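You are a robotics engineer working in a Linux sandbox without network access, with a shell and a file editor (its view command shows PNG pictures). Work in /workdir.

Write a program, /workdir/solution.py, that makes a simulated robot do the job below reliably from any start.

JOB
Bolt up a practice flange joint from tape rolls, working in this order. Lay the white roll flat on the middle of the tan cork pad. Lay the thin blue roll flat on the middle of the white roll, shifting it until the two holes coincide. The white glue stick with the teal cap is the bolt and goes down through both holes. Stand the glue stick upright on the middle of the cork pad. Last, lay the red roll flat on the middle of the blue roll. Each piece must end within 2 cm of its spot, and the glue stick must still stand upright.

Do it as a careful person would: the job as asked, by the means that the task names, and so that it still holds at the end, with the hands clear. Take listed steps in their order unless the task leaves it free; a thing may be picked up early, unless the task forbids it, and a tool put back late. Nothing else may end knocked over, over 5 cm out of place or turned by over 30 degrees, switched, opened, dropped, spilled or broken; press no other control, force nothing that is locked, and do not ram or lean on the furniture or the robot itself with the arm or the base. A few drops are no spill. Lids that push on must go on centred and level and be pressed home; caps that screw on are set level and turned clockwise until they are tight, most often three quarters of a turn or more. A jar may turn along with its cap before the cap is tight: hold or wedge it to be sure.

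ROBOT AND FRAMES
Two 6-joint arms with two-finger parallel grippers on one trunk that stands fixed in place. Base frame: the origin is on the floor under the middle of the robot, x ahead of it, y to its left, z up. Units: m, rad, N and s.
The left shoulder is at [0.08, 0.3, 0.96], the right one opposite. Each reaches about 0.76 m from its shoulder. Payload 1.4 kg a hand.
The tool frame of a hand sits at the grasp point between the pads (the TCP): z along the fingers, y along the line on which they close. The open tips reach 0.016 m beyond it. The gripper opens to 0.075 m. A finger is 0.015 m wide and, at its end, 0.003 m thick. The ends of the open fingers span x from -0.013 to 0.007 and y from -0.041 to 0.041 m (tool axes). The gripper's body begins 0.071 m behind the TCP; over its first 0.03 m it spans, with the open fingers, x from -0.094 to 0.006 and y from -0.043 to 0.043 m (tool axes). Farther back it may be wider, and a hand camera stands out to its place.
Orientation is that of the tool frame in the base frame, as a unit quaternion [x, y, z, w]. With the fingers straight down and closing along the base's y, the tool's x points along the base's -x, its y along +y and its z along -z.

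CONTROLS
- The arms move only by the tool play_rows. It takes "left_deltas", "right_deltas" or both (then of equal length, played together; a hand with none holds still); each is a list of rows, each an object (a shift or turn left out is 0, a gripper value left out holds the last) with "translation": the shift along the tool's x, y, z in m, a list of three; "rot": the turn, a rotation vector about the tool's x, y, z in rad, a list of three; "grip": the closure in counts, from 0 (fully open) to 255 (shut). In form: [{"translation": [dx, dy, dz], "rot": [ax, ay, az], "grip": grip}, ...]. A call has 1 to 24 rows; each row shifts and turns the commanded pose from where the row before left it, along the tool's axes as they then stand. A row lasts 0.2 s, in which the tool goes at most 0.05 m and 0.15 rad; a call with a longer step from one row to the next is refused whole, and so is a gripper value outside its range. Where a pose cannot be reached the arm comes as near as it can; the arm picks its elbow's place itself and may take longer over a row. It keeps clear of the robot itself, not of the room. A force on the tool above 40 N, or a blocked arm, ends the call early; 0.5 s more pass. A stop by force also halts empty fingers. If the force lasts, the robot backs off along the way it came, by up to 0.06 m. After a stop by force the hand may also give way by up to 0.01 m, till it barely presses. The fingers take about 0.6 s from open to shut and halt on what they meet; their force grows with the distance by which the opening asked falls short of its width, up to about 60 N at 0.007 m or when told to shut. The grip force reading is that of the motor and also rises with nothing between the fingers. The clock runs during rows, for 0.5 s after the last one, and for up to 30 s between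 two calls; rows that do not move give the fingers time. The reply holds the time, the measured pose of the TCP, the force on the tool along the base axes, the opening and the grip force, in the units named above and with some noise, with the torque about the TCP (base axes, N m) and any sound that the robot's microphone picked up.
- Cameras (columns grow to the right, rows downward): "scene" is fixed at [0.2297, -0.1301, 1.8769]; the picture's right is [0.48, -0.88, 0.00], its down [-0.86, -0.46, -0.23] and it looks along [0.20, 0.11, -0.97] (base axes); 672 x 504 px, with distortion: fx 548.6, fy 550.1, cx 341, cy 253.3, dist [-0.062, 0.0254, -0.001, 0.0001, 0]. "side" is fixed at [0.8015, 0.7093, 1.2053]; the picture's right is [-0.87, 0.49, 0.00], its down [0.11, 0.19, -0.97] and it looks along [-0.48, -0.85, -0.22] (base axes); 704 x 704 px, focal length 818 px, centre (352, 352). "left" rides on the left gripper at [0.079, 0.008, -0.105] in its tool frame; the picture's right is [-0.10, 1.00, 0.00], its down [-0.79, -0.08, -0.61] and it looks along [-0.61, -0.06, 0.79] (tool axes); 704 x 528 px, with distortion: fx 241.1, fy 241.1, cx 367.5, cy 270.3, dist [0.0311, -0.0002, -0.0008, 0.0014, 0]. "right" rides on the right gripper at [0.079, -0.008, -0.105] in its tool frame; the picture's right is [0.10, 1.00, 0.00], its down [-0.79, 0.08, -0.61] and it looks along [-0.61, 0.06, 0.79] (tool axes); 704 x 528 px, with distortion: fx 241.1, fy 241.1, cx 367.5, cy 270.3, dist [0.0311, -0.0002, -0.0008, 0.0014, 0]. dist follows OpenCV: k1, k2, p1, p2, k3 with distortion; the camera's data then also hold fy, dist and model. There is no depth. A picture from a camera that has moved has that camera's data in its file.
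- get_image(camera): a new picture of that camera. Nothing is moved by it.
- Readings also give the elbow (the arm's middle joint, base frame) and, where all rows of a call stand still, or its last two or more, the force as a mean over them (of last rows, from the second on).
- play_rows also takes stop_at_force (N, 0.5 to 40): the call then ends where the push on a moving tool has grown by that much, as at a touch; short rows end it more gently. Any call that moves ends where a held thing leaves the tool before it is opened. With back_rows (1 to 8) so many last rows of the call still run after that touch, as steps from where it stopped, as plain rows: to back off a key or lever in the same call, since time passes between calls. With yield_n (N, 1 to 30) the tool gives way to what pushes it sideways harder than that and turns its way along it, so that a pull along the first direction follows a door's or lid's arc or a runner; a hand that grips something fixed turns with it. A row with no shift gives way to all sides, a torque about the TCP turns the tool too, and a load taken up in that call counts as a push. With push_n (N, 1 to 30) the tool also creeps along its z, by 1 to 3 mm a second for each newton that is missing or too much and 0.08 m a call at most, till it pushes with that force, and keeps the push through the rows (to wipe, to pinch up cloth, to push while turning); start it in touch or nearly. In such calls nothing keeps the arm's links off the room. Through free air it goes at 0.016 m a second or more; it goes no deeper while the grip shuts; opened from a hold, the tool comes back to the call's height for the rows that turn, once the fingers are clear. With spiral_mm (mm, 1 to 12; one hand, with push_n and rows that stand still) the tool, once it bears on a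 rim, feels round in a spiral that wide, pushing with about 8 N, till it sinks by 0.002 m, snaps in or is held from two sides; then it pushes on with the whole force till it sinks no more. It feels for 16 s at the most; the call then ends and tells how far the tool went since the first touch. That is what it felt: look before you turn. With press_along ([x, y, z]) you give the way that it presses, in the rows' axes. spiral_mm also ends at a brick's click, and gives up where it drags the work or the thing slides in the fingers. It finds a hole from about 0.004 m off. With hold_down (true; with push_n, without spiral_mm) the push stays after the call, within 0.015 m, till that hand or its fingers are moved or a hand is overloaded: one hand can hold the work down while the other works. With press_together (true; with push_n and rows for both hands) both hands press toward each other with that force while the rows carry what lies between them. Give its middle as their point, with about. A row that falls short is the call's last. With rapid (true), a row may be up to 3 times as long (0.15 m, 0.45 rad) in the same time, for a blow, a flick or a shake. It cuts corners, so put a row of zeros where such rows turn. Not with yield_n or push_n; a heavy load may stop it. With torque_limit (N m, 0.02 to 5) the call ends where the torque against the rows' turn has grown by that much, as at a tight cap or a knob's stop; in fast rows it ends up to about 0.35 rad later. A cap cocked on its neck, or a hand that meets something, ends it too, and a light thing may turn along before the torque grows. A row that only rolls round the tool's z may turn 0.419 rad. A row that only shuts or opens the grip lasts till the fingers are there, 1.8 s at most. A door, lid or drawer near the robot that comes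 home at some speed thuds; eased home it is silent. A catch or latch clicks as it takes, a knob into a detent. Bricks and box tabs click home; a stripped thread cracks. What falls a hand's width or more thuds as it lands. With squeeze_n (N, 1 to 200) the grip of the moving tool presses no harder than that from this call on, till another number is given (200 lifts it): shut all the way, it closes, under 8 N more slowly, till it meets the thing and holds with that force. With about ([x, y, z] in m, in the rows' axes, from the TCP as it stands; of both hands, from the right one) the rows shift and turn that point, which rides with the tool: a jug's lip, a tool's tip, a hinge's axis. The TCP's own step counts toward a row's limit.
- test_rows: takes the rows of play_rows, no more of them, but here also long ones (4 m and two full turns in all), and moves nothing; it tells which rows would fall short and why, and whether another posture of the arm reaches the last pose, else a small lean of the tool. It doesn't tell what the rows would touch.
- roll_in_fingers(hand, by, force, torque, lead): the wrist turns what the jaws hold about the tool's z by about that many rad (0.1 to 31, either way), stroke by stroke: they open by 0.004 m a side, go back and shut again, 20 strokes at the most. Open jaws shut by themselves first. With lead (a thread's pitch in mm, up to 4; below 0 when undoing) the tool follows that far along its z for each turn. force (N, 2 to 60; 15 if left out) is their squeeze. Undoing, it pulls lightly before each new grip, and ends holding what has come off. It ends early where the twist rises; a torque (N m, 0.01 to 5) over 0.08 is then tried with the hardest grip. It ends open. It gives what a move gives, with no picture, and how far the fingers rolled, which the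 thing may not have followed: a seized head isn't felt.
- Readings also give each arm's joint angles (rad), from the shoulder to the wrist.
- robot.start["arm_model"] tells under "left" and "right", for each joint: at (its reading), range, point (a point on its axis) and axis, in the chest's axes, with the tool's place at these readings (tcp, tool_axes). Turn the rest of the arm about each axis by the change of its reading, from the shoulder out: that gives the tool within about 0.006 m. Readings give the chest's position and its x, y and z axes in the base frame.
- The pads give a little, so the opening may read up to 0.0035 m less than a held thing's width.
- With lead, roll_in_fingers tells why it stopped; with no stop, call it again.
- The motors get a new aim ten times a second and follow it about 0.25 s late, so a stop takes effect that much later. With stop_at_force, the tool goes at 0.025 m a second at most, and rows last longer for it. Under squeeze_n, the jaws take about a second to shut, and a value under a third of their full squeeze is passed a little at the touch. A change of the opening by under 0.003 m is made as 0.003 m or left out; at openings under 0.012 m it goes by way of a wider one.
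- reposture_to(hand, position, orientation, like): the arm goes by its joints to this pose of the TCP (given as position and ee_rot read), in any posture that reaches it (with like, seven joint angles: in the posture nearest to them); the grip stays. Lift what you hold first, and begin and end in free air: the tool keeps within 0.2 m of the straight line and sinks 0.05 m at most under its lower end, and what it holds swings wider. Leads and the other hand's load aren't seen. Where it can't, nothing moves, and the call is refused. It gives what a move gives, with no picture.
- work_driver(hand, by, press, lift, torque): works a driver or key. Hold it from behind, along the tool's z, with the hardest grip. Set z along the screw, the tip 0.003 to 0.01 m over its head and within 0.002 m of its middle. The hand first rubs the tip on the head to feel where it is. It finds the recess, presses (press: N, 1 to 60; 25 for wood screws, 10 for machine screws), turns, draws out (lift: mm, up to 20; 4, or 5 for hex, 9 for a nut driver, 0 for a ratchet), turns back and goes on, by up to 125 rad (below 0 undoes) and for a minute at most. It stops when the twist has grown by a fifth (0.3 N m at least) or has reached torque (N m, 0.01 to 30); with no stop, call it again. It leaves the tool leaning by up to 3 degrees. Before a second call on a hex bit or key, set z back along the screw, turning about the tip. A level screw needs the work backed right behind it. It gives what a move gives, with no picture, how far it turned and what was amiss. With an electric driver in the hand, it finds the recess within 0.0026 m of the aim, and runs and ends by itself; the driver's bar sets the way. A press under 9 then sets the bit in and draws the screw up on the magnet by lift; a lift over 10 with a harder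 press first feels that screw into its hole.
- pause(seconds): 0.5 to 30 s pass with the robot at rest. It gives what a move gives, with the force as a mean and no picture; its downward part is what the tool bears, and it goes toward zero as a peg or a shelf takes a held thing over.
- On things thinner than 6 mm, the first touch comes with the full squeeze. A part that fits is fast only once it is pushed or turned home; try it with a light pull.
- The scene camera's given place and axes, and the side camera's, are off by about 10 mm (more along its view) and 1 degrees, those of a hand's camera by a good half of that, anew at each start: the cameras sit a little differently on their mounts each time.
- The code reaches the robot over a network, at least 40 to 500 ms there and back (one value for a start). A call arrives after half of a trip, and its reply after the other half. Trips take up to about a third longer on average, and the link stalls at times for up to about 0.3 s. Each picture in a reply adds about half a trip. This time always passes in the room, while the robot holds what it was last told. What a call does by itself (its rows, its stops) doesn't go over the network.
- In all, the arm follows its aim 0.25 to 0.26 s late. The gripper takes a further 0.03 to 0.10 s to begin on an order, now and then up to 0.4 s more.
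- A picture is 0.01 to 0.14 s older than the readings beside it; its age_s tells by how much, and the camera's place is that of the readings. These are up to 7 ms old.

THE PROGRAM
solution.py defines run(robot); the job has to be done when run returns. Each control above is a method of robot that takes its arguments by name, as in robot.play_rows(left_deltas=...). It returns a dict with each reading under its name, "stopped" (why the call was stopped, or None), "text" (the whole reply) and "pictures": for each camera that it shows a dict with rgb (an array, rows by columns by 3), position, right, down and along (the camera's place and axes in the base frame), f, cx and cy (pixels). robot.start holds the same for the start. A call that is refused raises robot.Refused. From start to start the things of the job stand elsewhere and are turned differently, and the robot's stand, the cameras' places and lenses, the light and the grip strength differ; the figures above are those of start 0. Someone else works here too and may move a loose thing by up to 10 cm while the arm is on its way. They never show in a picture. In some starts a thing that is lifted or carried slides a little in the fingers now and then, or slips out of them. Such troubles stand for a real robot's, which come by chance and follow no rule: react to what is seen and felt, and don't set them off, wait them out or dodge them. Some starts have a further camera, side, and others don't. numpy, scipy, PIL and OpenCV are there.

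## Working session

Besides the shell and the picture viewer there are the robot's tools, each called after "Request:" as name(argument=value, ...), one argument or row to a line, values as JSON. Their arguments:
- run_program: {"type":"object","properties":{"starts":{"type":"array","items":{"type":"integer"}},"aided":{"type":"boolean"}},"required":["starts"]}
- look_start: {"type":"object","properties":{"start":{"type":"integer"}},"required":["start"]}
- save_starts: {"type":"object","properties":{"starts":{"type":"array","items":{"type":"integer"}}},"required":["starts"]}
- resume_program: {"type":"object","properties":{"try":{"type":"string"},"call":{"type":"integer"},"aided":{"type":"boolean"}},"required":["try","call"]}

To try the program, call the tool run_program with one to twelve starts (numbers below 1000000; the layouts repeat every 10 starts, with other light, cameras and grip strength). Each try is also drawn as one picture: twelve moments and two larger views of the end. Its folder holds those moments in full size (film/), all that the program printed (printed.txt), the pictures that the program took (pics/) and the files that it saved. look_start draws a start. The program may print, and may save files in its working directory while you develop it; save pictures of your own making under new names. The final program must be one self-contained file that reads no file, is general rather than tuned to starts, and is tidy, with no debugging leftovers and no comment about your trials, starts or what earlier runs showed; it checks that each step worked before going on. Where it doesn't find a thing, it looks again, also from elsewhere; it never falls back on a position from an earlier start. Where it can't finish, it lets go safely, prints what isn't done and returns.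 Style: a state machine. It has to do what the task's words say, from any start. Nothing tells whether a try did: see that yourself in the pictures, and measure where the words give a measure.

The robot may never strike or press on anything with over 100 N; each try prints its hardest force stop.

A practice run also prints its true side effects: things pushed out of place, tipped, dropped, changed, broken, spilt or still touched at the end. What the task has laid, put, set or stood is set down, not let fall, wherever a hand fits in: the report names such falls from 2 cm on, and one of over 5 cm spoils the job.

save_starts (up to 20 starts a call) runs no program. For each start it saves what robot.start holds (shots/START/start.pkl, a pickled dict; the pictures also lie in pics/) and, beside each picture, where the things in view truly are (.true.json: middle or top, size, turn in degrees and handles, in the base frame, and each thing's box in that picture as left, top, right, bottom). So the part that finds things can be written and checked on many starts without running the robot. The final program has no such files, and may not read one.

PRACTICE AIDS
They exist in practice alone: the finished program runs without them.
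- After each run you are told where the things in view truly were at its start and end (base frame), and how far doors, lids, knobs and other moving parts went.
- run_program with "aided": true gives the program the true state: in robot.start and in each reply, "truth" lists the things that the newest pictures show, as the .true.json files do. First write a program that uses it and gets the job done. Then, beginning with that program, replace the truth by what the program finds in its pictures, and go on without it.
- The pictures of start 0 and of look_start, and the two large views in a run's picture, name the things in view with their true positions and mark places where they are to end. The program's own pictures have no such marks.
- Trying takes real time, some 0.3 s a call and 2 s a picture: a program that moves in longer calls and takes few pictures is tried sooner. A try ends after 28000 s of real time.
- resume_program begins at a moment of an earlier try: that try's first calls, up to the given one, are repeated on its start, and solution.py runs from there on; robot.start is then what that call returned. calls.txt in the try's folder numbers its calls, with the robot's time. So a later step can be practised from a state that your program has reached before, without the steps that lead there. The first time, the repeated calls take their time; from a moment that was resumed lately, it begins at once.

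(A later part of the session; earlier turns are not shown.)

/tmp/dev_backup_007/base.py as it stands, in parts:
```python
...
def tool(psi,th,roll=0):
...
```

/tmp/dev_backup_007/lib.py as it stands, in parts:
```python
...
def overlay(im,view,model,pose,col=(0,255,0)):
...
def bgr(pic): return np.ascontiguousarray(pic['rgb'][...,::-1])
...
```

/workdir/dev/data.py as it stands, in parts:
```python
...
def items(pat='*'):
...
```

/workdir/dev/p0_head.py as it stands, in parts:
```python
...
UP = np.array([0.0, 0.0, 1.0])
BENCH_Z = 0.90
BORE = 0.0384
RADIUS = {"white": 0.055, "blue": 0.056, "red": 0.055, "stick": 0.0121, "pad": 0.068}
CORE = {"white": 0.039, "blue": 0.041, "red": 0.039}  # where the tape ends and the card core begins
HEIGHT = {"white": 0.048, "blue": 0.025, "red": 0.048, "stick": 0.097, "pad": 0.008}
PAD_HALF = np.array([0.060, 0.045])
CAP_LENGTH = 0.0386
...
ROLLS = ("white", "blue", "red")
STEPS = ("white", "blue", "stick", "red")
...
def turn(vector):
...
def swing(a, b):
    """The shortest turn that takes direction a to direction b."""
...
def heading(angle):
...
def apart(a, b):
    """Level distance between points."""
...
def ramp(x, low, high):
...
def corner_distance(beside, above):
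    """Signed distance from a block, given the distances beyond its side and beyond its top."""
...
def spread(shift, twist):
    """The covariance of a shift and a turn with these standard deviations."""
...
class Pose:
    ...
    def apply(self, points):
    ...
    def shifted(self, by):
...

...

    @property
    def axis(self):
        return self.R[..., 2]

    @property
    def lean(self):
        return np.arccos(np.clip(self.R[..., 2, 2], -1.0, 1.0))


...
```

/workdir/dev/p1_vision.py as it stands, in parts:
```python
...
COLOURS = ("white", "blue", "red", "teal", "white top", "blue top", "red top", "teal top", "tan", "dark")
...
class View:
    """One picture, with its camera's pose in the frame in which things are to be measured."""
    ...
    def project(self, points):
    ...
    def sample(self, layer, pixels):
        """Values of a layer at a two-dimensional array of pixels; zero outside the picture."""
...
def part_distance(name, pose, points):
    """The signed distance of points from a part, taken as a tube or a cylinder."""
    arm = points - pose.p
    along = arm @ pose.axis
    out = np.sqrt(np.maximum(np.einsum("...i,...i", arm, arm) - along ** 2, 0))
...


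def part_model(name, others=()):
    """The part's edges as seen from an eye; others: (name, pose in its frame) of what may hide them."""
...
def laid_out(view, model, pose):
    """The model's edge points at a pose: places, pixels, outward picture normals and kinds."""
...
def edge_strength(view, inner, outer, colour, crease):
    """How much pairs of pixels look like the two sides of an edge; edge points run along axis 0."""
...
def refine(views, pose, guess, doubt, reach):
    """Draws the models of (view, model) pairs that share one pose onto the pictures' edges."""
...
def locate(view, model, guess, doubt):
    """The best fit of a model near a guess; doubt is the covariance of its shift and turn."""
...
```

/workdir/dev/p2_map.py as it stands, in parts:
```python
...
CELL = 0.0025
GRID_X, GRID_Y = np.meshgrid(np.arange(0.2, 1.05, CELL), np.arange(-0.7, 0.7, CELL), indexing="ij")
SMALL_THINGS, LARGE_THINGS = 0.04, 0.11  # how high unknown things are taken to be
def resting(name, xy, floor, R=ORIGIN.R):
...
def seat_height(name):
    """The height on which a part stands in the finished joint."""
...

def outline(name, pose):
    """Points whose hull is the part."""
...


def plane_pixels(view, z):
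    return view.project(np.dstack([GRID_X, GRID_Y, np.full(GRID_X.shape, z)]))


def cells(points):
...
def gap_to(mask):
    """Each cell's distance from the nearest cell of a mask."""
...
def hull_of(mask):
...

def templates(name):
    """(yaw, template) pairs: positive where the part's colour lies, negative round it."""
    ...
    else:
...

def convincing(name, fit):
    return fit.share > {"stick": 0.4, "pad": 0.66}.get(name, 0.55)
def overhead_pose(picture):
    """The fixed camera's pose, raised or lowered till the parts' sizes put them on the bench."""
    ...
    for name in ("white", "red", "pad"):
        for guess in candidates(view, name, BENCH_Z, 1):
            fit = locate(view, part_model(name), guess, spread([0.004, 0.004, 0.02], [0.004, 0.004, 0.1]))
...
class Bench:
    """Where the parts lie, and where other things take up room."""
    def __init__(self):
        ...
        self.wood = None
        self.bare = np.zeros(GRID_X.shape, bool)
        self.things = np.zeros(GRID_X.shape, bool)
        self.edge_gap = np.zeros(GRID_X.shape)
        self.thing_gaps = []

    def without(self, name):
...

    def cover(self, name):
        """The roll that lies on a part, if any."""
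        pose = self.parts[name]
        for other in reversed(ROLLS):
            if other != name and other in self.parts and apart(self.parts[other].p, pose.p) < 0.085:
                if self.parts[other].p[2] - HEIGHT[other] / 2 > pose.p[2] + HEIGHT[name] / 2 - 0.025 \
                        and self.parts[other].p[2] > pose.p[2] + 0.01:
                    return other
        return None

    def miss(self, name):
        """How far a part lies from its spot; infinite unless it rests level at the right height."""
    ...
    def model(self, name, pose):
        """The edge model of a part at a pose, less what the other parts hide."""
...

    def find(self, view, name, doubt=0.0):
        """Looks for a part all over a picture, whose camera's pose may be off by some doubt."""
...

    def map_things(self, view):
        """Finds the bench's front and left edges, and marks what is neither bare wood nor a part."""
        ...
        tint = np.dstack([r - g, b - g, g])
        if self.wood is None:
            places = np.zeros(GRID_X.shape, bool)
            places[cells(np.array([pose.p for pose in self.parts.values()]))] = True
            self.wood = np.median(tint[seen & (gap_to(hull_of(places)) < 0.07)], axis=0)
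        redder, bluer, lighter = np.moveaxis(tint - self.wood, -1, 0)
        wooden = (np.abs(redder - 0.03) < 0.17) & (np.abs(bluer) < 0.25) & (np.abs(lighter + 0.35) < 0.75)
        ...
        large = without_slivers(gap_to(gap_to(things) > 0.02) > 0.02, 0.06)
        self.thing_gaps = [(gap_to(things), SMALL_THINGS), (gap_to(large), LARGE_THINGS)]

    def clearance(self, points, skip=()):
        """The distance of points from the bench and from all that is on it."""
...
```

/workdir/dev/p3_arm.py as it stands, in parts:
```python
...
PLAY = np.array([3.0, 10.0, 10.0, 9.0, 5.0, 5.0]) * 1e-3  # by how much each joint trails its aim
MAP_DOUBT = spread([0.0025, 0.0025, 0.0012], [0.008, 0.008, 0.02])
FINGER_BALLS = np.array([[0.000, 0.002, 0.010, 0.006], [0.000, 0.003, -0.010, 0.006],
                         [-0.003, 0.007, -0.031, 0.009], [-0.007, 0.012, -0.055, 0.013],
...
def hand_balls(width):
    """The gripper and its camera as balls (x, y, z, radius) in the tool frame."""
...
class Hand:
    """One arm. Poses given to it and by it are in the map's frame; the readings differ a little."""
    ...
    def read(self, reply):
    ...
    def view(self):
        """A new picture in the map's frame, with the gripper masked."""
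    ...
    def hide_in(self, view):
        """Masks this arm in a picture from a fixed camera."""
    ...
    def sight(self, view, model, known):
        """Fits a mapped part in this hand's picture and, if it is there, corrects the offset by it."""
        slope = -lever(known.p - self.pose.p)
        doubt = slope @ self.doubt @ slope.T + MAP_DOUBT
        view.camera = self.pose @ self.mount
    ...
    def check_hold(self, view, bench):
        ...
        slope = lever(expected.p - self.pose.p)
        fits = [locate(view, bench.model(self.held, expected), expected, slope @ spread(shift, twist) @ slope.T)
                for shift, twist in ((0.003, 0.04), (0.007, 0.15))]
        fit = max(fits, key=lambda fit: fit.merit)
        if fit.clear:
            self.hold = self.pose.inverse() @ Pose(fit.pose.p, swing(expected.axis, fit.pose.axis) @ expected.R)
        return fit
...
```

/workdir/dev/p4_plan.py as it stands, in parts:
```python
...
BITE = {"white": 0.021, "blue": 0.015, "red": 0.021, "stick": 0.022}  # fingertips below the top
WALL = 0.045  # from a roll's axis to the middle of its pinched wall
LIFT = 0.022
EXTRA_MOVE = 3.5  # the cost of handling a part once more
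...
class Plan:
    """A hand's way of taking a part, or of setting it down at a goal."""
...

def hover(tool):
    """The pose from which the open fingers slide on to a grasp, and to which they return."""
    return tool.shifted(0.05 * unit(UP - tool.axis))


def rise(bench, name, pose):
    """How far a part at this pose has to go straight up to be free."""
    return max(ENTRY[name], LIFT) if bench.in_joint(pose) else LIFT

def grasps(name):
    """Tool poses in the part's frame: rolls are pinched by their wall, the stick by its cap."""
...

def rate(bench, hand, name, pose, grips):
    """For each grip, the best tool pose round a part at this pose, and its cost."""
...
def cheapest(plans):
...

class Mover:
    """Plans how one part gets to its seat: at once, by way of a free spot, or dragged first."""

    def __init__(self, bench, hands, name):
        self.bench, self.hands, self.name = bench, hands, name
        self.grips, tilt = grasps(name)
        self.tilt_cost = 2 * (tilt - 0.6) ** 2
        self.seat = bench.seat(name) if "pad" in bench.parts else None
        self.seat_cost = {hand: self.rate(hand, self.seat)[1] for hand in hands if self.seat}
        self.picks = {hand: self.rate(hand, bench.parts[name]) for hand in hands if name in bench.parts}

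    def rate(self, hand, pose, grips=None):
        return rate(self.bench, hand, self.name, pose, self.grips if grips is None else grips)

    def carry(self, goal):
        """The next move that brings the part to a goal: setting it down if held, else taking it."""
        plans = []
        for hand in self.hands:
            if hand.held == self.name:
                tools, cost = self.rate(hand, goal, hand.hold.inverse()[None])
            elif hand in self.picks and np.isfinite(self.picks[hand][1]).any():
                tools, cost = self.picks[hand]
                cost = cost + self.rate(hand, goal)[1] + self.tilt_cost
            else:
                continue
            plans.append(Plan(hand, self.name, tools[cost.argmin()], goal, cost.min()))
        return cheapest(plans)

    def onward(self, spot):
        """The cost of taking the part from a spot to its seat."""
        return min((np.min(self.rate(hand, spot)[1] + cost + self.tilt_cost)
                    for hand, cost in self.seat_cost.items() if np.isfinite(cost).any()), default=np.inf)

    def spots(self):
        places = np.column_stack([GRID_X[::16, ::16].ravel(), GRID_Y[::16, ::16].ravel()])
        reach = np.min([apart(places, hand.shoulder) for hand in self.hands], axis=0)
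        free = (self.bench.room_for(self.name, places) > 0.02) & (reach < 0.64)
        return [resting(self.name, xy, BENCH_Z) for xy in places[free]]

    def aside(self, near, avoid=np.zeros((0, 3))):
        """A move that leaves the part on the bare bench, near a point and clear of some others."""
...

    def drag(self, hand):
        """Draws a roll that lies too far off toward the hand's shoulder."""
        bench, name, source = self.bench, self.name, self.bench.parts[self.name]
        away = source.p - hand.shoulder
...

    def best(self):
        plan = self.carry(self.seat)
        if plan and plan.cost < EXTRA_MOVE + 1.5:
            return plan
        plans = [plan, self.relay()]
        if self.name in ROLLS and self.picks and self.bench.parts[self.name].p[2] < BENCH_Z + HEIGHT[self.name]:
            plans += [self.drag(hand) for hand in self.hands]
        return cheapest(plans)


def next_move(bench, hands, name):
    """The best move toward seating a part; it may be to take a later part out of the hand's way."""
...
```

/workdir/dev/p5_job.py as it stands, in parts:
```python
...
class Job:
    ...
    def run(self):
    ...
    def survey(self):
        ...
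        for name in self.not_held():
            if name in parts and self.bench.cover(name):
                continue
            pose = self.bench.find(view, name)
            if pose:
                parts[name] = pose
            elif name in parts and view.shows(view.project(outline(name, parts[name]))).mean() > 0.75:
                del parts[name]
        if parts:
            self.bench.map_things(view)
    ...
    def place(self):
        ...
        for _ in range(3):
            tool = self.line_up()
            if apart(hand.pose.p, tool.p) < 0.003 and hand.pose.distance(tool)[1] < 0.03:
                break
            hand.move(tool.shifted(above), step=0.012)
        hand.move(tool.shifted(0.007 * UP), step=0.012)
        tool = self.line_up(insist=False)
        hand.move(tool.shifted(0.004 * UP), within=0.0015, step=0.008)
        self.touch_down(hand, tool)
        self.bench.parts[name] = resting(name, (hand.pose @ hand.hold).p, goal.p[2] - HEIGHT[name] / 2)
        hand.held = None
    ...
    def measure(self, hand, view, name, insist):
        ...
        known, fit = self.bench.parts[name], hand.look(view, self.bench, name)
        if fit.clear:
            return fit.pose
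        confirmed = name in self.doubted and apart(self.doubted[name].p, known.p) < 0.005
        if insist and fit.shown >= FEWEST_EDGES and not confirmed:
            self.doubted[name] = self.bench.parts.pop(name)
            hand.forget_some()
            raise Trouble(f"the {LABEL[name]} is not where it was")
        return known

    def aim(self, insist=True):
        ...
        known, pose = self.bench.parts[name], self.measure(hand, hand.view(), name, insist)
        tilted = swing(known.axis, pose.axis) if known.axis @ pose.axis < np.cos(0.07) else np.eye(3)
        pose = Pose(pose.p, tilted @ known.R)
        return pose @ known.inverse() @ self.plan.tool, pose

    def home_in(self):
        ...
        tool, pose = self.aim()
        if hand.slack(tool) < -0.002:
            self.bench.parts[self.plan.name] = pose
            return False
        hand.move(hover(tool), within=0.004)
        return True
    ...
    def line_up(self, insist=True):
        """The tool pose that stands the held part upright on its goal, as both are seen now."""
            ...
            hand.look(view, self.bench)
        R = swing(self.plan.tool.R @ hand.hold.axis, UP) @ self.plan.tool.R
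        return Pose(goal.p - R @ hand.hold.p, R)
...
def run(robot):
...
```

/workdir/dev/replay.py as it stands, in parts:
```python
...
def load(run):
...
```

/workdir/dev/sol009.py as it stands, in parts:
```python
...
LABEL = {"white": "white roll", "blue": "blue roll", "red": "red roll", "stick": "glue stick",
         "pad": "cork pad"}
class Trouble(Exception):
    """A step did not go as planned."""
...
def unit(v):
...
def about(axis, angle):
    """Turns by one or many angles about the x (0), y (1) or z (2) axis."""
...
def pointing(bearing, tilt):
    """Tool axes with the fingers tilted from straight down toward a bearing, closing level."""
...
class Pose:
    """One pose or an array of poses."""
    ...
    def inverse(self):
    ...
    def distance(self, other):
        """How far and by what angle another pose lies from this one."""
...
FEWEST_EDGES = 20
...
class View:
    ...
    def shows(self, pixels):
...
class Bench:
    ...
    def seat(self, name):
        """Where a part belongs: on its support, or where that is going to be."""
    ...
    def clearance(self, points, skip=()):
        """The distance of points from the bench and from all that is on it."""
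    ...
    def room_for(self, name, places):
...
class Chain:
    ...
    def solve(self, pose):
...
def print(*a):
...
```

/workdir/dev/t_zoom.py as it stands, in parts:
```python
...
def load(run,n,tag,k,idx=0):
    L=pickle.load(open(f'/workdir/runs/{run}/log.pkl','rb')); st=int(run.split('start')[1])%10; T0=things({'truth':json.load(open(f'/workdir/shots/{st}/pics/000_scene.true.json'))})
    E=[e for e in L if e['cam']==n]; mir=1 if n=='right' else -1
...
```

```bash
cd /workdir/dev && cat t_plan.py; cat > /tmp/a.py <<'EOF'
import sys; sys.path.insert(0,'/workdir/dev')
from lib import *
d=pickle.load(open('/workdir/shots/0/start.pkl','rb'))
c=Chain(d['arm_model']['left'],np.array(d['chest position'])); print(c.base,c.out,c.links,c.wrist, d['arm_model']['left']['range'])
for z in (.912,.98):
  for r in np.arange(.3,.76,.04):
    t=np.radians(np.arange(-60,100,2.)); P=Pose(np.tile(c.base*[1,1,0]+[r,0,z],(len(t),1)),pointing(0*t,t)); s=c.solve(P)[1]
    ok=np.degrees(t[s>0.003]); 
    out=[]
    for lat in (20,35,50):
        R=about(1,-t)@about(0,np.radians(lat))@pointing(0.,0.)@about(2,np.pi/2)
        s=c.solve(Pose(P.p,R))[1]; o=np.degrees(t[s>0.003]); out.append((round(o.min()),round(o.max())) if len(o) else None)
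    print(z,round(r,2),(round(ok.min()),round(ok.max())) if len(ok) else None,out)
EOF
OMP_NUM_THREADS=1 python /tmp/a.py
```

```text
from lib import *
from base import things
class R: pass
def world(s):
    d=pickle.load(open(f'../shots/{s}/start.pkl','rb')); r=R(); r.start=d
    T=things({'truth':json.load(open(f'../shots/{s}/pics/000_scene.true.json'))}); T['stick']=T.pop('glue')
    p=d['pictures']['scene']; cam=camera_pose(p); v=View(p,cam); b=Bench()
    cam=overhead_pose(p); v=View(p,cam); f=b.find(v,'white'); v=View(p,cam.shifted(T['white']-f.p))
    b.parts={k:Pose(c,np.eye(3)) for k,c in T.items()}; b.parts['pad']=b.find(v,'pad')
    hands=[Hand(r,n) for n in('left','right')]
    for h in hands: h.doubt*=0.01; h.hide_in(v)
    b.map_things(v)
    return b,hands
def desc(p):
    if p is None: return 'NONE'
    z=p.tool.axis; rad=p.tool.p-p.hand.shoulder
    return f"{p.hand.side[0]} cost {p.cost:.2f} tilt {np.degrees(np.arccos(-z[2])):.0f} off {np.degrees(np.arctan2(z[1],z[0])-np.arctan2(rad[1],rad[0])):.0f} roll {np.degrees(np.arcsin(p.tool.R[2,1])):.0f} slack {p.hand.slack(p.tool)*1e3:.0f} goal {p.goal.p[:2].round(3)}"
if __name__=='__main__':
  for s in map(int,sys.argv[1:]):
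    b,hands=world(s); h=hands[0]
    for name in STEPS:
        for it in range(3):
            t0=time.time(); p=next_move(b,hands,name); kind='none' if p is None else 'WAY '+p.name if p.name!=name else 'drag' if p.dragged else 'direct' if apart(p.goal.p,b.seat(name).p)<.001 else 'relay'
            print(s,name,kind,desc(p),round(time.time()-t0,1))
            if p is None: break
            b.parts[p.name]=p.goal
            if kind=='direct': break
[0.0599 0.2999 0.96  ] 0.020000249998437525 [0.264  0.2522 0.074 ] [-0.044  -0.0001 -0.1664] [[-2.58309, 3.01942], [-1.53589, 2.05949], [0.0, 0.0], [0.03491, 3.05433], [-1.53589, 1.53589], [0.03491, 3.10669], [-2.05949, 2.05949]]
0.912 0.3 (-20, 70) [(-22, 78), (-20, 82), (-16, 88)]
0.912 0.34 (-14, 80) [(-18, 80), (-16, 84), (-12, 88)]
0.912 0.38 (-8, 86) [(-12, 82), (-12, 86), (-6, 88)]
0.912 0.42 (-2, 88) [(-8, 84), (-6, 88), (0, 90)]
0.912 0.46 (4, 90) [(-2, 88), (0, 90), (6, 94)]
0.912 0.5 (14, 92) [(4, 92), (8, 94), (14, 98)]
0.912 0.54 (22, 96) [(14, 96), (18, 98), (28, 98)]
0.912 0.58 (32, 98) [(24, 98), (30, 98), (44, 98)]
0.912 0.62 (40, 98) [(34, 98), (42, 98), (60, 98)]
0.912 0.66 (50, 98) [(46, 98), (58, 98), None]
0.912 0.7 (60, 98) [(60, 98), None, None]
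0.912 0.74 (72, 98) [None, None, None]
0.98 0.3 (-6, 84) [(-8, 86), (-6, 90), (2, 90)]
0.98 0.34 (-2, 90) [(-6, 90), (-2, 90), (4, 90)]
0.98 0.38 (2, 96) [(-2, 90), (0, 92), (6, 92)]
0.98 0.42 (6, 96) [(2, 92), (4, 94), (10, 94)]
0.98 0.46 (12, 98) [(6, 94), (10, 96), (16, 98)]
0.98 0.5 (22, 98) [(12, 98), (16, 98), (22, 98)]
0.98 0.54 (30, 98) [(22, 98), (26, 98), (36, 98)]
0.98 0.58 (38, 98) [(32, 98), (36, 98), (48, 98)]
0.98 0.62 (46, 98) [(40, 98), (48, 98), (64, 98)]
0.98 0.66 (56, 98) [(52, 98), (62, 98), None]
0.98 0.7 (66, 98) [(64, 98), (90, 94), None]
0.98 0.74 (78, 98) [None, None, None]
```

```bash
cd /workdir/dev && python - <<'EOF'
import re
def sub(path,a,b,n=1):
    s=open(path).read(); assert s.count(a)>=1,(path,a); s=s.replace(a,b) if n==0 else s.replace(a,b,n); open(path,'w').write(s)

sub('p0_head.py','''    @property
    def lean(self):
        return np.arccos(np.clip(self.R[..., 2, 2], -1.0, 1.0))
''','''    @property
    def lean(self):
        return np.arccos(np.clip(self.R[..., 2, 2], -1.0, 1.0))

    @property
    def level(self):
        return self.lean < 0.03
''')
sub('p1_vision.py','''    """The signed distance of points from a part, taken as a tube or a cylinder."""
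    arm = points - pose.p
''','''    """The signed distance of points from a part, taken as a slab, a tube or a cylinder."""
    arm = points - pose.p
    if name == "pad":
        return corner_distance((np.abs(arm @ pose.R[:, :2]) - PAD_HALF).max(axis=-1), arm[..., 2] - HEIGHT[name] / 2)
''')
s=open('p2_map.py').read()
a=s.index('def templates(name):'); b=s.index('def convincing')
s=s[:a]+'''def templates(name, level):
    """(yaw, template) pairs: positive where the part's colour lies, negative round it."""
    x, y = np.meshgrid(*[np.arange(-36, 37) * CELL] * 2, indexing="ij")
    r = np.hypot(x, y)
    if name == "pad":
        shapes = []
        for yaw in np.radians(np.arange(0, 180, 12)):
            out = np.maximum(np.abs(x * np.cos(yaw) + y * np.sin(yaw)) - PAD_HALF[0],
                             np.abs(y * np.cos(yaw) - x * np.sin(yaw)) - PAD_HALF[1])
            shapes.append((yaw, out < 0, (out > 0.002) & (out < 0.015)))
    elif name == "stick":
        shapes = [(0.0, r < 0.011, (r > 0.032) & (r < 0.05))]
    elif level:
        face = (r > BORE + 0.002) & (r < RADIUS[name])
        shapes = [(0.0, face, (r < 0.034) | (np.abs(r - 0.074) < 0.006))]
    else:
        shapes = [(0.0, r < 0.06, np.abs(r - 0.084) < 0.006)]
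    return [(yaw, (on / on.sum() - off / off.sum()).astype(np.float32)) for yaw, on, off in shapes]


def candidates(view, name, floor, region=True, level=True):
    """Up to two poses, resting at a given height, at which the picture looks most like the part."""
    layer = view.colour[COLOURS.index({"pad": "tan", "stick": "teal"}.get(name, name))] * (view.hidden == 0)
    if name == "white":
        layer = layer * ramp(view.rgb[..., 1], 110, 210)
    top = floor + HEIGHT[name] - (0.012 if name == "stick" else 0.0)
    layer = view.sample(layer, plane_pixels(view, top))
    shapes = templates(name, level)
    scores = region * np.array([cv2.filter2D(layer, -1, t, borderType=cv2.BORDER_CONSTANT) for _, t in shapes])
    found = []
    while len(found) < 2 and scores.max() > (0.25 if level else 0.15):
        k, i, j = np.unravel_index(np.argmax(scores), scores.shape)
        found.append(resting(name, (GRID_X[i, j], GRID_Y[i, j]), floor, about(2, shapes[k][0])))
        scores[:, max(i - 16, 0):i + 17, max(j - 16, 0):j + 17] = 0
    return found


def tumbled(view, name, upright):
    """The leaning or lying poses that fit best where the picture has the colour of an upright part."""
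    patch = (HEIGHT[name] - CAP_LENGTH) / 2 * UP if name == "stick" else np.zeros(3)
    steps = np.arange(-6, 7) * (0.002 if name == "stick" else 0.004)
    shifts = np.array([[x, y, 0.0] for x in steps for y in steps])
    found = []
    for lean in np.radians(np.arange(12, 92, 13)):
        for bearing in np.linspace(0, 2 * np.pi, round(32 * np.sin(lean)), endpoint=False):
            R = turn(lean * heading(bearing))
            pose = Pose(upright.apply(patch) - R @ patch, R)
            points, _, normals, colour, crease = laid_out(view, part_model(name), pose)
            pixels, across = view.project(points[:, None] + shifts), 2 * normals[:, None]
            score = np.sum(edge_strength(view, pixels - across, pixels + across, colour, crease) - 0.15, axis=0)
            found.append((score.max(), pose.shifted(shifts[score.argmax()])))
    return [pose for _, pose in sorted(found, key=lambda pair: -pair[0])[:5]]


'''+s[b:]
s=s.replace('for guess in candidates(view, name, BENCH_Z, 1):','for guess in candidates(view, name, BENCH_Z)[:1]:')
a=s.index('def outline(name, pose):'); b=s.index('def plane_pixels')
s=s[:a]+'''def skin(name, pose):
    """Points all over a part."""
    circle = heading(np.arange(24) * np.pi / 12)
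    if name == "pad":
        rim = np.array([[1, 1, 0], [-1, 1, 0], [-1, -1, 0], [1, -1, 0]]) * np.append(PAD_HALF, 0)
    else:
        rim = np.vstack([RADIUS[name] * circle, WALL * circle]) if name in ROLLS else RADIUS[name] * circle
    return pose.apply(np.vstack([rim + share * HEIGHT[name] * UP for share in np.linspace(-0.5, 0.5, 7)]))


'''+s[b:]
a=s.index('    def cover(self, name):'); b=s.index('    def miss(self, name):')
s=s[:a]+'''    def cover(self, name):
        """A part that lies or leans on this one, if any."""
        pose = self.parts[name]
        for other, place in self.without(name).parts.items():
            above = place.p[2] > pose.p[2] + 0.02 if place.level == pose.level else pose.level
            if above and part_distance(name, pose, skin(other, place)).min() < 0.004:
                return other
        return None

'''+s[b:]
a=s.index('    def find(self, view, name, doubt=0.0):'); b=s.index('    def map_things')
s=s[:a]+'''    def overlap(self, name, poses):
        """How deep a part at these poses would reach into the other parts; below zero, its gap from them."""
        gaps = [part_distance(other, place, skin(name, poses)).min(axis=-1)
                for other, place in self.without(name).parts.items()]
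        return -np.min(gaps, axis=0) if gaps else -np.ones(poses.p.shape[:-1])

    def settled(self, name, pose, eye):
        """The lowest free pose along the line of sight."""
        ray = (eye - pose.p) / (eye - pose.p)[2]
        poses = pose.shifted((BENCH_Z - skin(name, pose)[:, 2].min() + np.arange(0, 0.14, 0.002)[:, None]) * ray)
        return Pose(poses.p[np.argmax(self.overlap(name, poses) < 0.003)], pose.R)

    def likelihood(self, name, fit):
        """A fit's merit, less if the part would lie in another one or lean on nothing."""
        if name == "pad":
            return fit.merit
        overlap = self.overlap(name, fit.pose)
        unheld = 0.05 < fit.pose.lean < 1.45 and overlap < -0.008
        return fit.merit - 0.25 * abs(fit.merit) * (overlap > 0.0055 or unheld)

    def level_fits(self, view, name, doubt):
        doubt = spread(np.array([0.004, 0.004, 0.001]) + doubt, np.array([0.004, 0.004, 0.1]) + 4 * doubt)
        floors = [(BENCH_Z, self.usable)]
        for other, place in self.without(name).parts.items():
            if name != "pad" and other != "stick" and place.level:
                floors.append((place.p[2] + HEIGHT[other] / 2, np.hypot(GRID_X - place.p[0], GRID_Y - place.p[1]) < 0.055))
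        for floor, region in floors:
            for guess in candidates(view, name, floor, region):
                over_hole = any(apart(guess.p, place.p) < 0.03 and place.p[2] < guess.p[2]
                                for other, place in self.parts.items() if other in ROLLS)
                if not (name == "stick" and over_hole and floor > seat_height(name) + 0.001):
                    fit = locate(view, self.model(name, guess), guess, doubt)
                    fit.pose = resting(name, fit.pose.p, floor, swing(fit.pose.axis, UP) @ fit.pose.R)
                    yield fit

    def tumbled_fits(self, view, name, doubt):
        doubt = spread(0.004 + doubt, 0.1)
        for upright in candidates(view, name, BENCH_Z, self.usable, level=False):
            for pose in tumbled(view, name, upright):
                for _ in range(2):
                    guess = self.settled(name, pose, view.camera.p)
                    fit = refine([(view, self.model(name, guess))], guess, guess, doubt, 3)
                    pose = fit.pose
                if name in ROLLS and pose.axis[2] < 0:
                    fit.pose = Pose(pose.p, pose.R @ about(0, np.pi))
                yield fit

    def find(self, view, name, doubt=0.0):
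        """Looks for a part all over a picture, whose camera's pose may be off by some doubt."""
        def best(fits):
            return max((fit for fit in fits if convincing(name, fit)), default=None,
                       key=lambda fit: self.likelihood(name, fit) * (1.0 if fit.pose.level else 0.85))

        fit = best(self.level_fits(view, name, doubt))
        if name != "pad" and (fit is None or fit.share < 0.7 or self.likelihood(name, fit) < fit.merit):
            fit = best([*filter(None, [fit]), *self.tumbled_fits(view, name, doubt)])
        return fit and fit.pose

'''+s[b:]
s=s.replace('''        self.things = np.zeros(GRID_X.shape, bool)
''','''        self.things = np.zeros(GRID_X.shape, bool)
        self.usable = np.ones(GRID_X.shape, bool)  # where a part may be
''')
s=s.replace('''        self.thing_gaps = [(gap_to(things), SMALL_THINGS), (gap_to(large), LARGE_THINGS)]
''','''        self.thing_gaps = [(gap_to(things), SMALL_THINGS), (gap_to(large), LARGE_THINGS)]
        self.usable = (self.edge_gap > -0.03) & (~large | (gap_to(self.bare) < 0.02) | (gap_to(self.places) < 0.06))
''')
s=s.replace('''        if self.wood is None:
            places = np.zeros(GRID_X.shape, bool)
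            places[cells(np.array([pose.p for pose in self.parts.values()]))] = True
            self.wood = np.median(tint[seen & (gap_to(hull_of(places)) < 0.07)], axis=0)
''','''        self.places[cells(np.array([pose.p for pose in self.parts.values()]))] = True
        if self.wood is None:
            self.wood = np.median(tint[seen & (gap_to(hull_of(self.places)) < 0.07)], axis=0)
''')
s=s.replace('''        self.bare = np.zeros(GRID_X.shape, bool)
''','''        self.places = np.zeros(GRID_X.shape, bool)  # where parts have been seen
        self.bare = np.zeros(GRID_X.shape, bool)  # where the bench's wood has been seen
''')
open('p2_map.py','w').write(s)
sub('p4_plan.py','''WALL = 0.045  # from a roll's axis to the middle of its pinched wall
''','')
sub('p0_head.py','''BORE = 0.0384
''','''BORE = 0.0384
WALL = 0.045  # from a roll's axis to the middle of its pinched wall
''')
for f in ('p2_map.py','p3_arm.py','p4_plan.py','p5_job.py'): 
    s=open(f).read(); s=re.sub(r'\boutline\(','skin(',s); open(f,'w').write(s)
EOF
grep -n "skin(" p*.py | cut -c1-140
cat > t_find.py <<'EOF'
"""t_find.py RUN... : follows the overhead pictures of a run with the present finder (arm masks from the logged readings)."""
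import lib
from lib import *
from replay import load
class R: pass
def follow(run,calls=None,show=True):
    d=load(run); r=R(); r.start=d['start']; hands=[Hand(r,n) for n in('left','right')]; b=Bench(); cam=None; out=[]
    for h in hands: h.doubt=spread(.025,.01)
    for i,(n,k,rep) in enumerate(d['log']):
        if 'left_position' in rep:
            for h in hands: h.read(rep)
        if k.get('camera')!='scene': continue
        p=rep['pictures']['scene']; p=dict(p,rgb=cv2.imread(p['file'])[...,::-1]); cam=cam or overhead_pose(p); v=View(p,cam)
        held=[h for h in hands if .01<h.width<.029]
        if held: continue
        if calls and i+1>calls: break
        for h in hands: h.hide_in(v)
        t0=time.time(); T=[]; _t=Bench.tumbled_fits
        def tf(s,v,name,dd): T.append(name); return _t(s,v,name,dd)
        Bench.tumbled_fits=tf
        for name in (*reversed(STEPS),'pad'):
            cover=name in b.parts and b.cover(name)
            if cover and b.parts[cover].level and cover in ROLLS: continue
            pose=b.find(v,name)
            if pose: b.parts[name]=pose
            elif name in b.parts and not cover: del b.parts[name]
        Bench.tumbled_fits=_t
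        im=bgr(p)
        for k,q in b.parts.items(): overlay(im,v,b.model(k,q),q)
        cv2.imwrite(f'/tmp/ov/{run.split("/")[-1]}_{i+1}.png',im)
        b.map_things(v)
        s=' '.join(f"{k} {np.rint(q.p*1e3).astype(int).tolist()}"+('' if q.level else f' lean {np.degrees(q.lean):.0f}') for k,q in b.parts.items())
        if not out or out[-1][1]!=T or len(s)!=len(out[-1][0]) or i+1==len(d['log']) or show>1: print(run[-10:],i+1,s,T,round(time.time()-t0,1),flush=True)
        out.append((s,T))
if __name__=='__main__':
    for a in sys.argv[1:]:
        a,_,c=a.partition(':'); follow('/workdir/runs/'+a,int(c) if c else None,2)
EOF
mkdir -p /tmp/ov; OMP_NUM_THREADS=1 python t_find.py 009_start2:73 009_start3:157 009_start1
```

```text
p2_map.py:17:def skin(name, pose):
p2_map.py:154:            if above and part_distance(name, pose, skin(other, place)).min() < 0.004:
p2_map.py:173:        gaps = [part_distance(other, place, skin(name, poses)).min(axis=-1)
p2_map.py:180:        poses = pose.shifted((BENCH_Z - skin(name, pose)[:, 2].min() + np.arange(0, 0.14, 0.002)[:, None]) * ray)
p2_map.py:232:            view.hide(skin(name, pose))
p3_arm.py:224:            view.hide(skin(self.held, self.pose @ self.hold))
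p4_plan.py:170:                needed = np.vstack([free.tool.apply(balls), hover(free.tool).apply(balls), skin(name, free.goal)])
p5_job.py:61:            elif name in parts and view.shows(view.project(skin(name, parts[name]))).mean() > 0.75:
009_start2 5 red [757, -157, 924] stick [500, 256, 948] blue [529, 125, 912] white [528, -206, 924] pad [551, -33, 904] [] 2.0
009_start2 20 red [757, -157, 924] stick [500, 256, 948] blue [529, 125, 912] white [528, -206, 924] pad [551, -33, 904] [] 1.6
009_start2 43 red [757, -157, 924] stick [500, 256, 948] blue [529, 125, 912] white [555, -32, 932] pad [551, -33, 904] [] 1.2
009_start2 71 red [757, -157, 924] stick [500, 256, 948] blue [559, -36, 968] white [555, -32, 932] pad [551, -33, 904] [] 0.9
009_start2 72 red [757, -157, 924] stick [500, 256, 948] blue [559, -36, 968] white [555, -32, 932] pad [551, -33, 904] [] 0.9
009_start3 5 red [847, -288, 924] stick [572, 35, 948] blue [686, 82, 912] white [578, -271, 924] pad [675, -94, 904] [] 1.3
009_start3 20 red [847, -288, 924] stick [572, 35, 948] blue [685, 82, 912] white [578, -271, 924] pad [675, -94, 904] [] 1.4
009_start3 52 red [847, -288, 924] stick [572, 35, 948] blue [685, 82, 912] white [683, -92, 932] pad [675, -94, 904] [] 1.3
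009_start3 68 red [847, -288, 924] stick [571, 35, 948] blue [608, 108, 912] white [683, -92, 932] pad [675, -94, 904] [] 1.1
009_start3 117 red [847, -288, 924] stick [572, 35, 948] blue [600, -122, 947] lean 44 white [658, -85, 932] pad [675, -94, 904] ['blue'] 2.8
009_start3 124 red [847, -288, 924] stick [572, 35, 948] blue [618, -93, 956] lean 45 white [685, -74, 932] pad [675, -94, 904] ['blue'] 3.8
009_start3 131 red [847, -287, 924] stick [572, 35, 948] blue [619, -93, 947] lean 44 white [685, -74, 932] pad [675, -94, 904] ['blue'] 2.4
009_start1 5 red [766, -227, 924] stick [519, 150, 948] blue [639, 168, 912] white [559, -151, 924] pad [594, 6, 904] ['stick'] 2.2
009_start1 20 red [766, -227, 924] stick [518, 150, 948] blue [639, 168, 912] white [559, -151, 924] pad [594, 6, 904] ['stick'] 2.5
009_start1 43 red [766, -227, 924] stick [518, 150, 948] blue [639, 168, 912] white [596, 5, 932] pad [594, 6, 904] ['stick'] 2.7
009_start1 74 red [766, -227, 924] stick [519, 150, 948] blue [599, 5, 968] white [596, 5, 932] pad [594, 6, 904] ['stick'] 1.9
009_start1 102 red [766, -227, 924] stick [598, 7, 956] blue [599, 5, 968] white [596, 5, 932] pad [594, 6, 904] [] 1.1
009_start1 117 red [714, -229, 924] stick [598, 6, 956] blue [599, 5, 968] white [596, 5, 932] pad [594, 6, 904] [] 1.1
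009_start1 149 red [602, 8, 1005] stick [599, 4, 956] blue [599, 5, 968] white [596, 5, 932] pad [594, 6, 904] ['stick'] 2.7
```

```bash
cd /workdir && python - <<'EOF'
import cv2,numpy as np
T=[]
for n in (117,124,131):
    im=cv2.imread(f'/tmp/ov/009_start3_{n}.png'); T.append(cv2.resize(im[110:270,300:460],None,fx=2.7,fy=2.7,interpolation=cv2.INTER_CUBIC))
cv2.imwrite('m.png',np.hstack(T))
EOF
```

```text
(no output)
```

View /workdir/m.png

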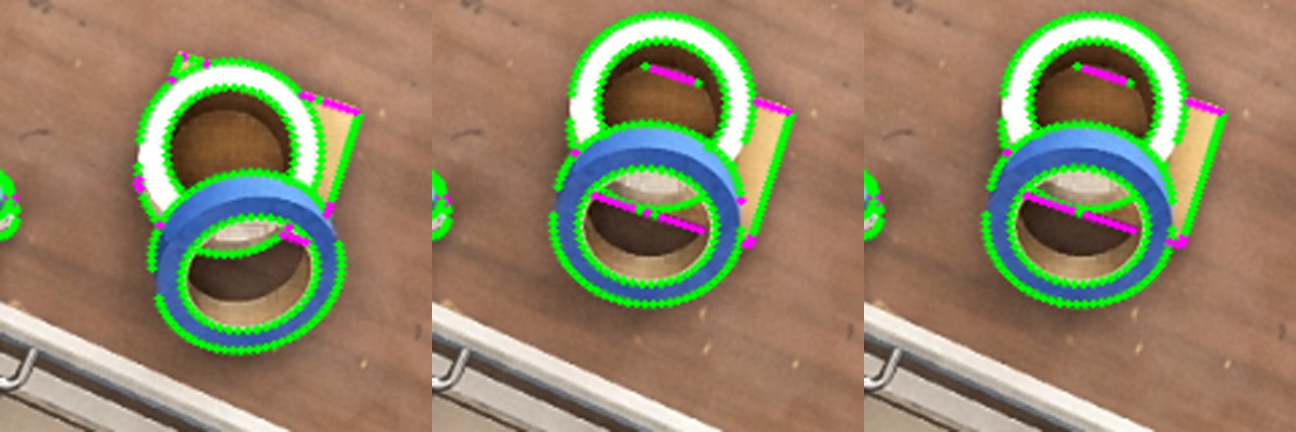

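```bash
cd /workdir/dev && cat > ed.py <<'EOF'
def sub(path,a,b):
    s=open('/workdir/dev/'+path).read(); assert s.count(a)==1,(path,s.count(a),a); open('/workdir/dev/'+path,'w').write(s.replace(a,b))
def between(path,a,b,new):
    s=open('/workdir/dev/'+path).read(); i=s.index(a); j=s.index(b,i+1); open('/workdir/dev/'+path,'w').write(s[:i]+new+s[j:])
EOF
python - <<'EOF'
from ed import *
sub('p3_arm.py','''MAP_DOUBT = spread([0.0025, 0.0025, 0.0012], [0.008, 0.008, 0.02])
''','''LEVEL_DOUBT = spread([0.0025, 0.0025, 0.0012], [0.008, 0.008, 0.02])  # of a mapped part's pose
LEANING_DOUBT = spread([0.005, 0.005, 0.004], 0.07)
STRAY_DOUBT = spread([0.010, 0.010, 0.004], 0.12)
''')
sub('p3_arm.py','''slope.T + MAP_DOUBT''','''slope.T + (LEVEL_DOUBT if known.level else LEANING_DOUBT)''')
sub('p3_arm.py','''        fits = [locate(view, bench.model(self.held, expected), expected, slope @ spread(shift, twist) @ slope.T)
                for shift, twist in ((0.003, 0.04), (0.007, 0.15))]
        fit = max(fits, key=lambda fit: fit.merit)
        if fit.clear:
''','''        model = bench.model(self.held, expected)
        fit = locate(view, model, expected, slope @ spread(0.003, 0.04) @ slope.T)
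        for pivot in (0.0, -0.3, 0.3):
            guess = self.pose @ Pose(np.zeros(3), about(1, pivot)) @ self.hold
            other = locate(view, model, guess, slope @ spread(0.007, 0.13) @ slope.T)
            fit = other if other.merit > fit.merit + 10 * abs(pivot) else fit
            if fit.share > 0.75:
                break
        if fit.clear:
''')

between('p4_plan.py','def hover(tool):','def rise(','''def hover(tool):
    """The pose from which the open fingers slide on to a grasp, and to which they return."""
    closing = tool.R[..., 1]
    return tool.shifted(0.05 * unit(unit(UP - closing[..., 2:] * closing) - tool.axis))


''')
between('p4_plan.py','def grasps(name):','def rate(','''def grasps(name, level):
    """Tool poses in the part's frame: rolls are pinched by their wall, the stick by its cap."""
    if name in ROLLS:
        tilts, sides = range(20 if level else -16, 64, 3), (-WALL, WALL)
    else:
        tilts, sides = range(25, 86, 5) if level else range(-160, 161, 8), (0.0,)
    tilt, side = (grid.ravel() for grid in np.meshgrid(np.radians(tilts), sides))
    sin, cos = np.sin(tilt), np.cos(tilt)
    height = HEIGHT[name] / 2 - BITE[name] + 0.016 * cos + 0.0065 * np.abs(sin)
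    back = np.zeros_like(tilt)
    if name == "stick" and not level:  # the fingertips must stay above the bench
        back = np.sign(tilt) * np.maximum(0.016 * np.abs(sin) + 0.0065 * np.abs(cos) - 0.008, 0)
    return Pose(np.column_stack([-back, side, height]), pointing(0.0, tilt)), tilt


def strain(bench, hand, tools, balls, skip):
    """Zero for poses well within reach and clear of everything, infinite for impossible ones."""
    slack = hand.slack(tools)
    cost, reached = np.full(slack.shape, np.inf), slack > 0.002
    gaps = bench.clearance(tools[reached].apply(balls[:, :3]), skip) - balls[:, 3]
    tight = 2 * ramp(slack[reached], 0.04, 0.0) ** 2 + np.sum(ramp(gaps, 0.028, 0.0) ** 2, axis=-1)
    cost[reached] = np.where(gaps.min(axis=-1) > 0.003, tight, np.inf)
    return cost


def workable(bench, hand, name, tool):
    """Whether a planned tool pose is still possible now that it has been corrected."""
    balls = hand_balls(hand.width)
    gaps = bench.clearance(tool.apply(balls[:, :3]), (name,)) - balls[:, 3]
    return hand.slack(tool) > -0.002 and gaps.min() > -0.003


''')
between('p4_plan.py','class Mover:','    def drag(self, hand):','''class Mover:
    """Plans how one part gets to its seat: at once, by way of a free spot, or dragged first."""

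    def __init__(self, bench, hands, name):
        self.bench, self.hands, self.name = bench, hands, name
        self.source = bench.parts.get(name)
        self.seat = bench.seat(name) if "pad" in bench.parts else None
        self.grips, self.seat_costs, self.tilt_cost = {}, {}, {}
        for level in (True, False):
            self.grips[level], tilt = grasps(name, level)
            self.tilt_cost[level] = 2 * (tilt - 0.6) ** 2
            self.seat_costs[level] = {hand: self.rate(hand, self.seat, level)[1] for hand in hands if self.seat}
        self.picks = {hand: self.rate(hand, self.source, self.source.level) for hand in hands if self.source}

    def rate(self, hand, pose, level):
        """Rates at a pose the grips that suit a level part, or those for one that is not."""
        return rate(self.bench, hand, self.name, pose, self.grips[level])

    def carry(self, goal):
        """The next move that brings the part to a goal: setting it down if held, else taking it."""
        plans = []
        for hand in self.hands:
            if hand.held == self.name:
                tools, cost = rate(self.bench, hand, self.name, goal, hand.hold.inverse()[None])
            elif hand in self.picks and np.isfinite(self.picks[hand][1]).any():
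                tools, cost = self.picks[hand]
                cost = cost + self.rate(hand, goal, self.source.level)[1] + self.tilt_cost[self.source.level]
            else:
                continue
            plans.append(Plan(hand, self.name, tools[cost.argmin()], goal, cost.min()))
        return cheapest(plans)

    def onward(self, spot):
        """The cost of taking the part from a spot to its seat."""
        return min((np.min(self.rate(hand, spot, spot.level)[1] + cost + self.tilt_cost[spot.level])
                    for hand, cost in self.seat_costs[spot.level].items() if np.isfinite(cost).any()), default=np.inf)

    def spots(self, margin=0.02):
        places = np.column_stack([GRID_X[::16, ::16].ravel(), GRID_Y[::16, ::16].ravel()])
        reach = np.min([apart(places, hand.shoulder) for hand in self.hands], axis=0)
        free = (self.bench.room_for(self.name, places) > margin) & (reach < 0.64)
        return [resting(self.name, xy, BENCH_Z) for xy in places[free]]

    def aside(self, near, avoid=np.zeros((0, 3))):
        """A move that leaves the part on the bare bench, near a point and clear of some others."""
        spots = [spot for spot in self.spots() if np.all(apart(avoid, spot.p) > RADIUS[self.name] + 0.06)]
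        plans = [self.carry(spot) for spot in sorted(spots, key=lambda spot: apart(spot.p, near))[:30]]
        for plan in filter(None, plans):
            plan.cost += 5 * apart(plan.goal.p, near) + min(self.onward(plan.goal), 2 * EXTRA_MOVE)
        return cheapest(plans) or self.relay() or self.askew()

    def relay(self):
        plans = [self.carry(spot) for spot in self.spots()]
        for plan in filter(None, plans):
            plan.cost += EXTRA_MOVE + self.onward(plan.goal)
        return cheapest(plans)

    def askew(self):
        """The last resort: takes a fallen part by any grip, then puts it where a better one is to be had.

        A roll is set down at the least slant that the arm allows; the stick is laid down, turned.
        """
        if self.source:
            costs = {hand: cost + self.tilt_cost[self.source.level] for hand, (_, cost) in self.picks.items()}
            return cheapest(Plan(hand, self.name, self.picks[hand][0][cost.argmin()], self.source, 3 * EXTRA_MOVE + cost.min())
                            for hand, cost in costs.items() if not self.source.level)
        rolls, plans = self.name in ROLLS, []
        for lean in (0.2, 0.4, 0.6) if rolls else (np.pi / 2,):
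            for spot in self.spots(0.02 if rolls else 0.05):
                for bearing in np.arange(12) * np.pi / 6:
                    goal = Pose(spot.p, turn(lean * heading(bearing)))
                    plan = self.carry(goal.shifted((BENCH_Z - skin(self.name, goal)[:, 2].min()) * UP))
                    if plan:
                        plan.cost += 2 * EXTRA_MOVE + min(self.onward(spot if rolls else plan.goal), 6 * EXTRA_MOVE)
                        plans.append(plan)
            if plans:
                break
        return cheapest(plans)

''')
between('p4_plan.py','    def best(self):','def next_move(','''    def best(self):
        plan = self.carry(self.seat)
        if plan and plan.cost < EXTRA_MOVE + 1.5:
            return plan
        plans = [plan, self.relay()]
        if self.name in ROLLS and self.source and self.source.level and self.source.p[2] < BENCH_Z + HEIGHT[self.name]:
            plans += [self.drag(hand) for hand in self.hands]
        return cheapest(plans) or self.askew()


''')
sub('p4_plan.py','bench, name, source = self.bench, self.name, self.bench.parts[self.name]','bench, name, source = self.bench, self.name, self.source')

sub('p5_job.py','''            if name in parts and self.bench.cover(name):
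                continue
            pose = self.bench.find(view, name)
            if pose:
                parts[name] = pose
            elif name in parts and view.shows(view.project(skin(name, parts[name]))).mean() > 0.75:
                del parts[name]
''','''            cover = name in parts and self.bench.cover(name)
            if cover in ROLLS and parts[cover].level:
                continue
            pose = self.bench.find(view, name)
            if pose:
                parts[name] = pose
            elif name in parts and not cover and view.shows(view.project(skin(name, parts[name]))).mean() > 0.75:
                del parts[name]
''')
sub('p5_job.py','''            tool = self.line_up()
            if apart''','''            tool = self.line_up()
            if not workable(self.bench, hand, name, tool):
                return self.choose
            if apart''')
sub('p5_job.py','''        tool = self.line_up(insist=False)
        hand.move''','''        tool = self.line_up(insist=False)
        if hand.pose.distance(tool)[1] > 0.1 or apart(hand.pose.p, tool.p) > 0.012:
            raise Trouble(f"the {LABEL[name]} is not over its place")
        hand.move''')
sub('p5_job.py','''resting(name, (hand.pose @ hand.hold).p, goal.p[2] - HEIGHT[name] / 2)''','''goal.shifted(((hand.pose @ hand.hold).p - goal.p) * [1, 1, 0])''')
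sub('p5_job.py','''        if fit.clear:
            return fit.pose
        confirmed''','''        if fit.clear:
            return fit.pose
        if insist:
            stray = locate(view, self.bench.model(name, known), known, STRAY_DOUBT)
            if stray.clear and stray.share > 0.7 and stray.shown > 3 * FEWEST_EDGES:
                self.bench.parts[name] = stray.pose
                return stray.pose
        confirmed''')
sub('p5_job.py','''        tilted = swing(known.axis, pose.axis) if known.axis @ pose.axis < np.cos(0.07) else np.eye(3)
        pose = Pose(pose.p, tilted @ known.R)
        return pose @ known.inverse() @ self.plan.tool, pose
''','''        pose = self.bench.parts[name] = Pose(pose.p, swing(known.axis, pose.axis) @ known.R)
        self.plan.tool = pose @ known.inverse() @ self.plan.tool
        return self.plan.tool, pose
''')
sub('p5_job.py','''        if hand.slack(tool) < -0.002:
            self.bench.parts[self.plan.name] = pose
            return False
''','''        if not workable(self.bench, hand, self.plan.name, tool):
            return False
''')
sub('p5_job.py','''swing(self.plan.tool.R @ hand.hold.axis, UP)''','''swing(self.plan.tool.R @ hand.hold.axis, goal.axis)''')
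EOF
sed -n '/def measure/,/def touch_down/p' p5_job.py
```

```text
    def measure(self, hand, view, name, insist):
        """A mapped part's pose as the hand's camera sees it.

        If it is not seen, the map counts; with insist, only once the overhead camera has confirmed it.
        """
        known, fit = self.bench.parts[name], hand.look(view, self.bench, name)
        if fit.clear:
            return fit.pose
        if insist:
            stray = locate(view, self.bench.model(name, known), known, STRAY_DOUBT)
            if stray.clear and stray.share > 0.7 and stray.shown > 3 * FEWEST_EDGES:
                self.bench.parts[name] = stray.pose
                return stray.pose
        confirmed = name in self.doubted and apart(self.doubted[name].p, known.p) < 0.005
        if insist and fit.shown >= FEWEST_EDGES and not confirmed:
            self.doubted[name] = self.bench.parts.pop(name)
            hand.forget_some()
            raise Trouble(f"the {LABEL[name]} is not where it was")
        return known

    def aim(self, insist=True):
        """The planned tool pose, carried along with the part as it is seen, and the part's pose."""
        hand, name = self.plan.hand, self.plan.name
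        known, pose = self.bench.parts[name], self.measure(hand, hand.view(), name, insist)
        pose = self.bench.parts[name] = Pose(pose.p, swing(known.axis, pose.axis) @ known.R)
        self.plan.tool = pose @ known.inverse() @ self.plan.tool
        return self.plan.tool, pose

    def home_in(self):
        """Goes to hover over the part. False if, seen from there, the plan is out of reach."""
        hand = self.plan.hand
        self.travel(hand, hover(self.plan.tool))
        tool, pose = self.aim()
        if not workable(self.bench, hand, self.plan.name, tool):
            return False
        hand.move(hover(tool), within=0.004)
        return True

    def check_hold(self, hand, view):
        if not GRIPPED[hand.held][0] < hand.width < GRIPPED[hand.held][1]:
            raise Trouble(f"the {LABEL[hand.held]} is no longer held")
        hand.check_hold(view, self.bench)

    def line_up(self, insist=True):
        """The tool pose that stands the held part upright on its goal, as both are seen now."""
        hand, name, goal = self.plan.hand, self.plan.name, self.plan.goal
        view = hand.view()
        self.check_hold(hand, view)
        if self.bench.in_joint(goal):
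            known = self.bench.parts[LANDMARK[name]]
            goal = goal.shifted(self.measure(hand, view, LANDMARK[name], insist).p - known.p)
        else:
            hand.look(view, self.bench)
        R = swing(self.plan.tool.R @ hand.hold.axis, goal.axis) @ self.plan.tool.R
        return Pose(goal.p - R @ hand.hold.p, R)

    @staticmethod
    def touch_down(hand, tool):
```

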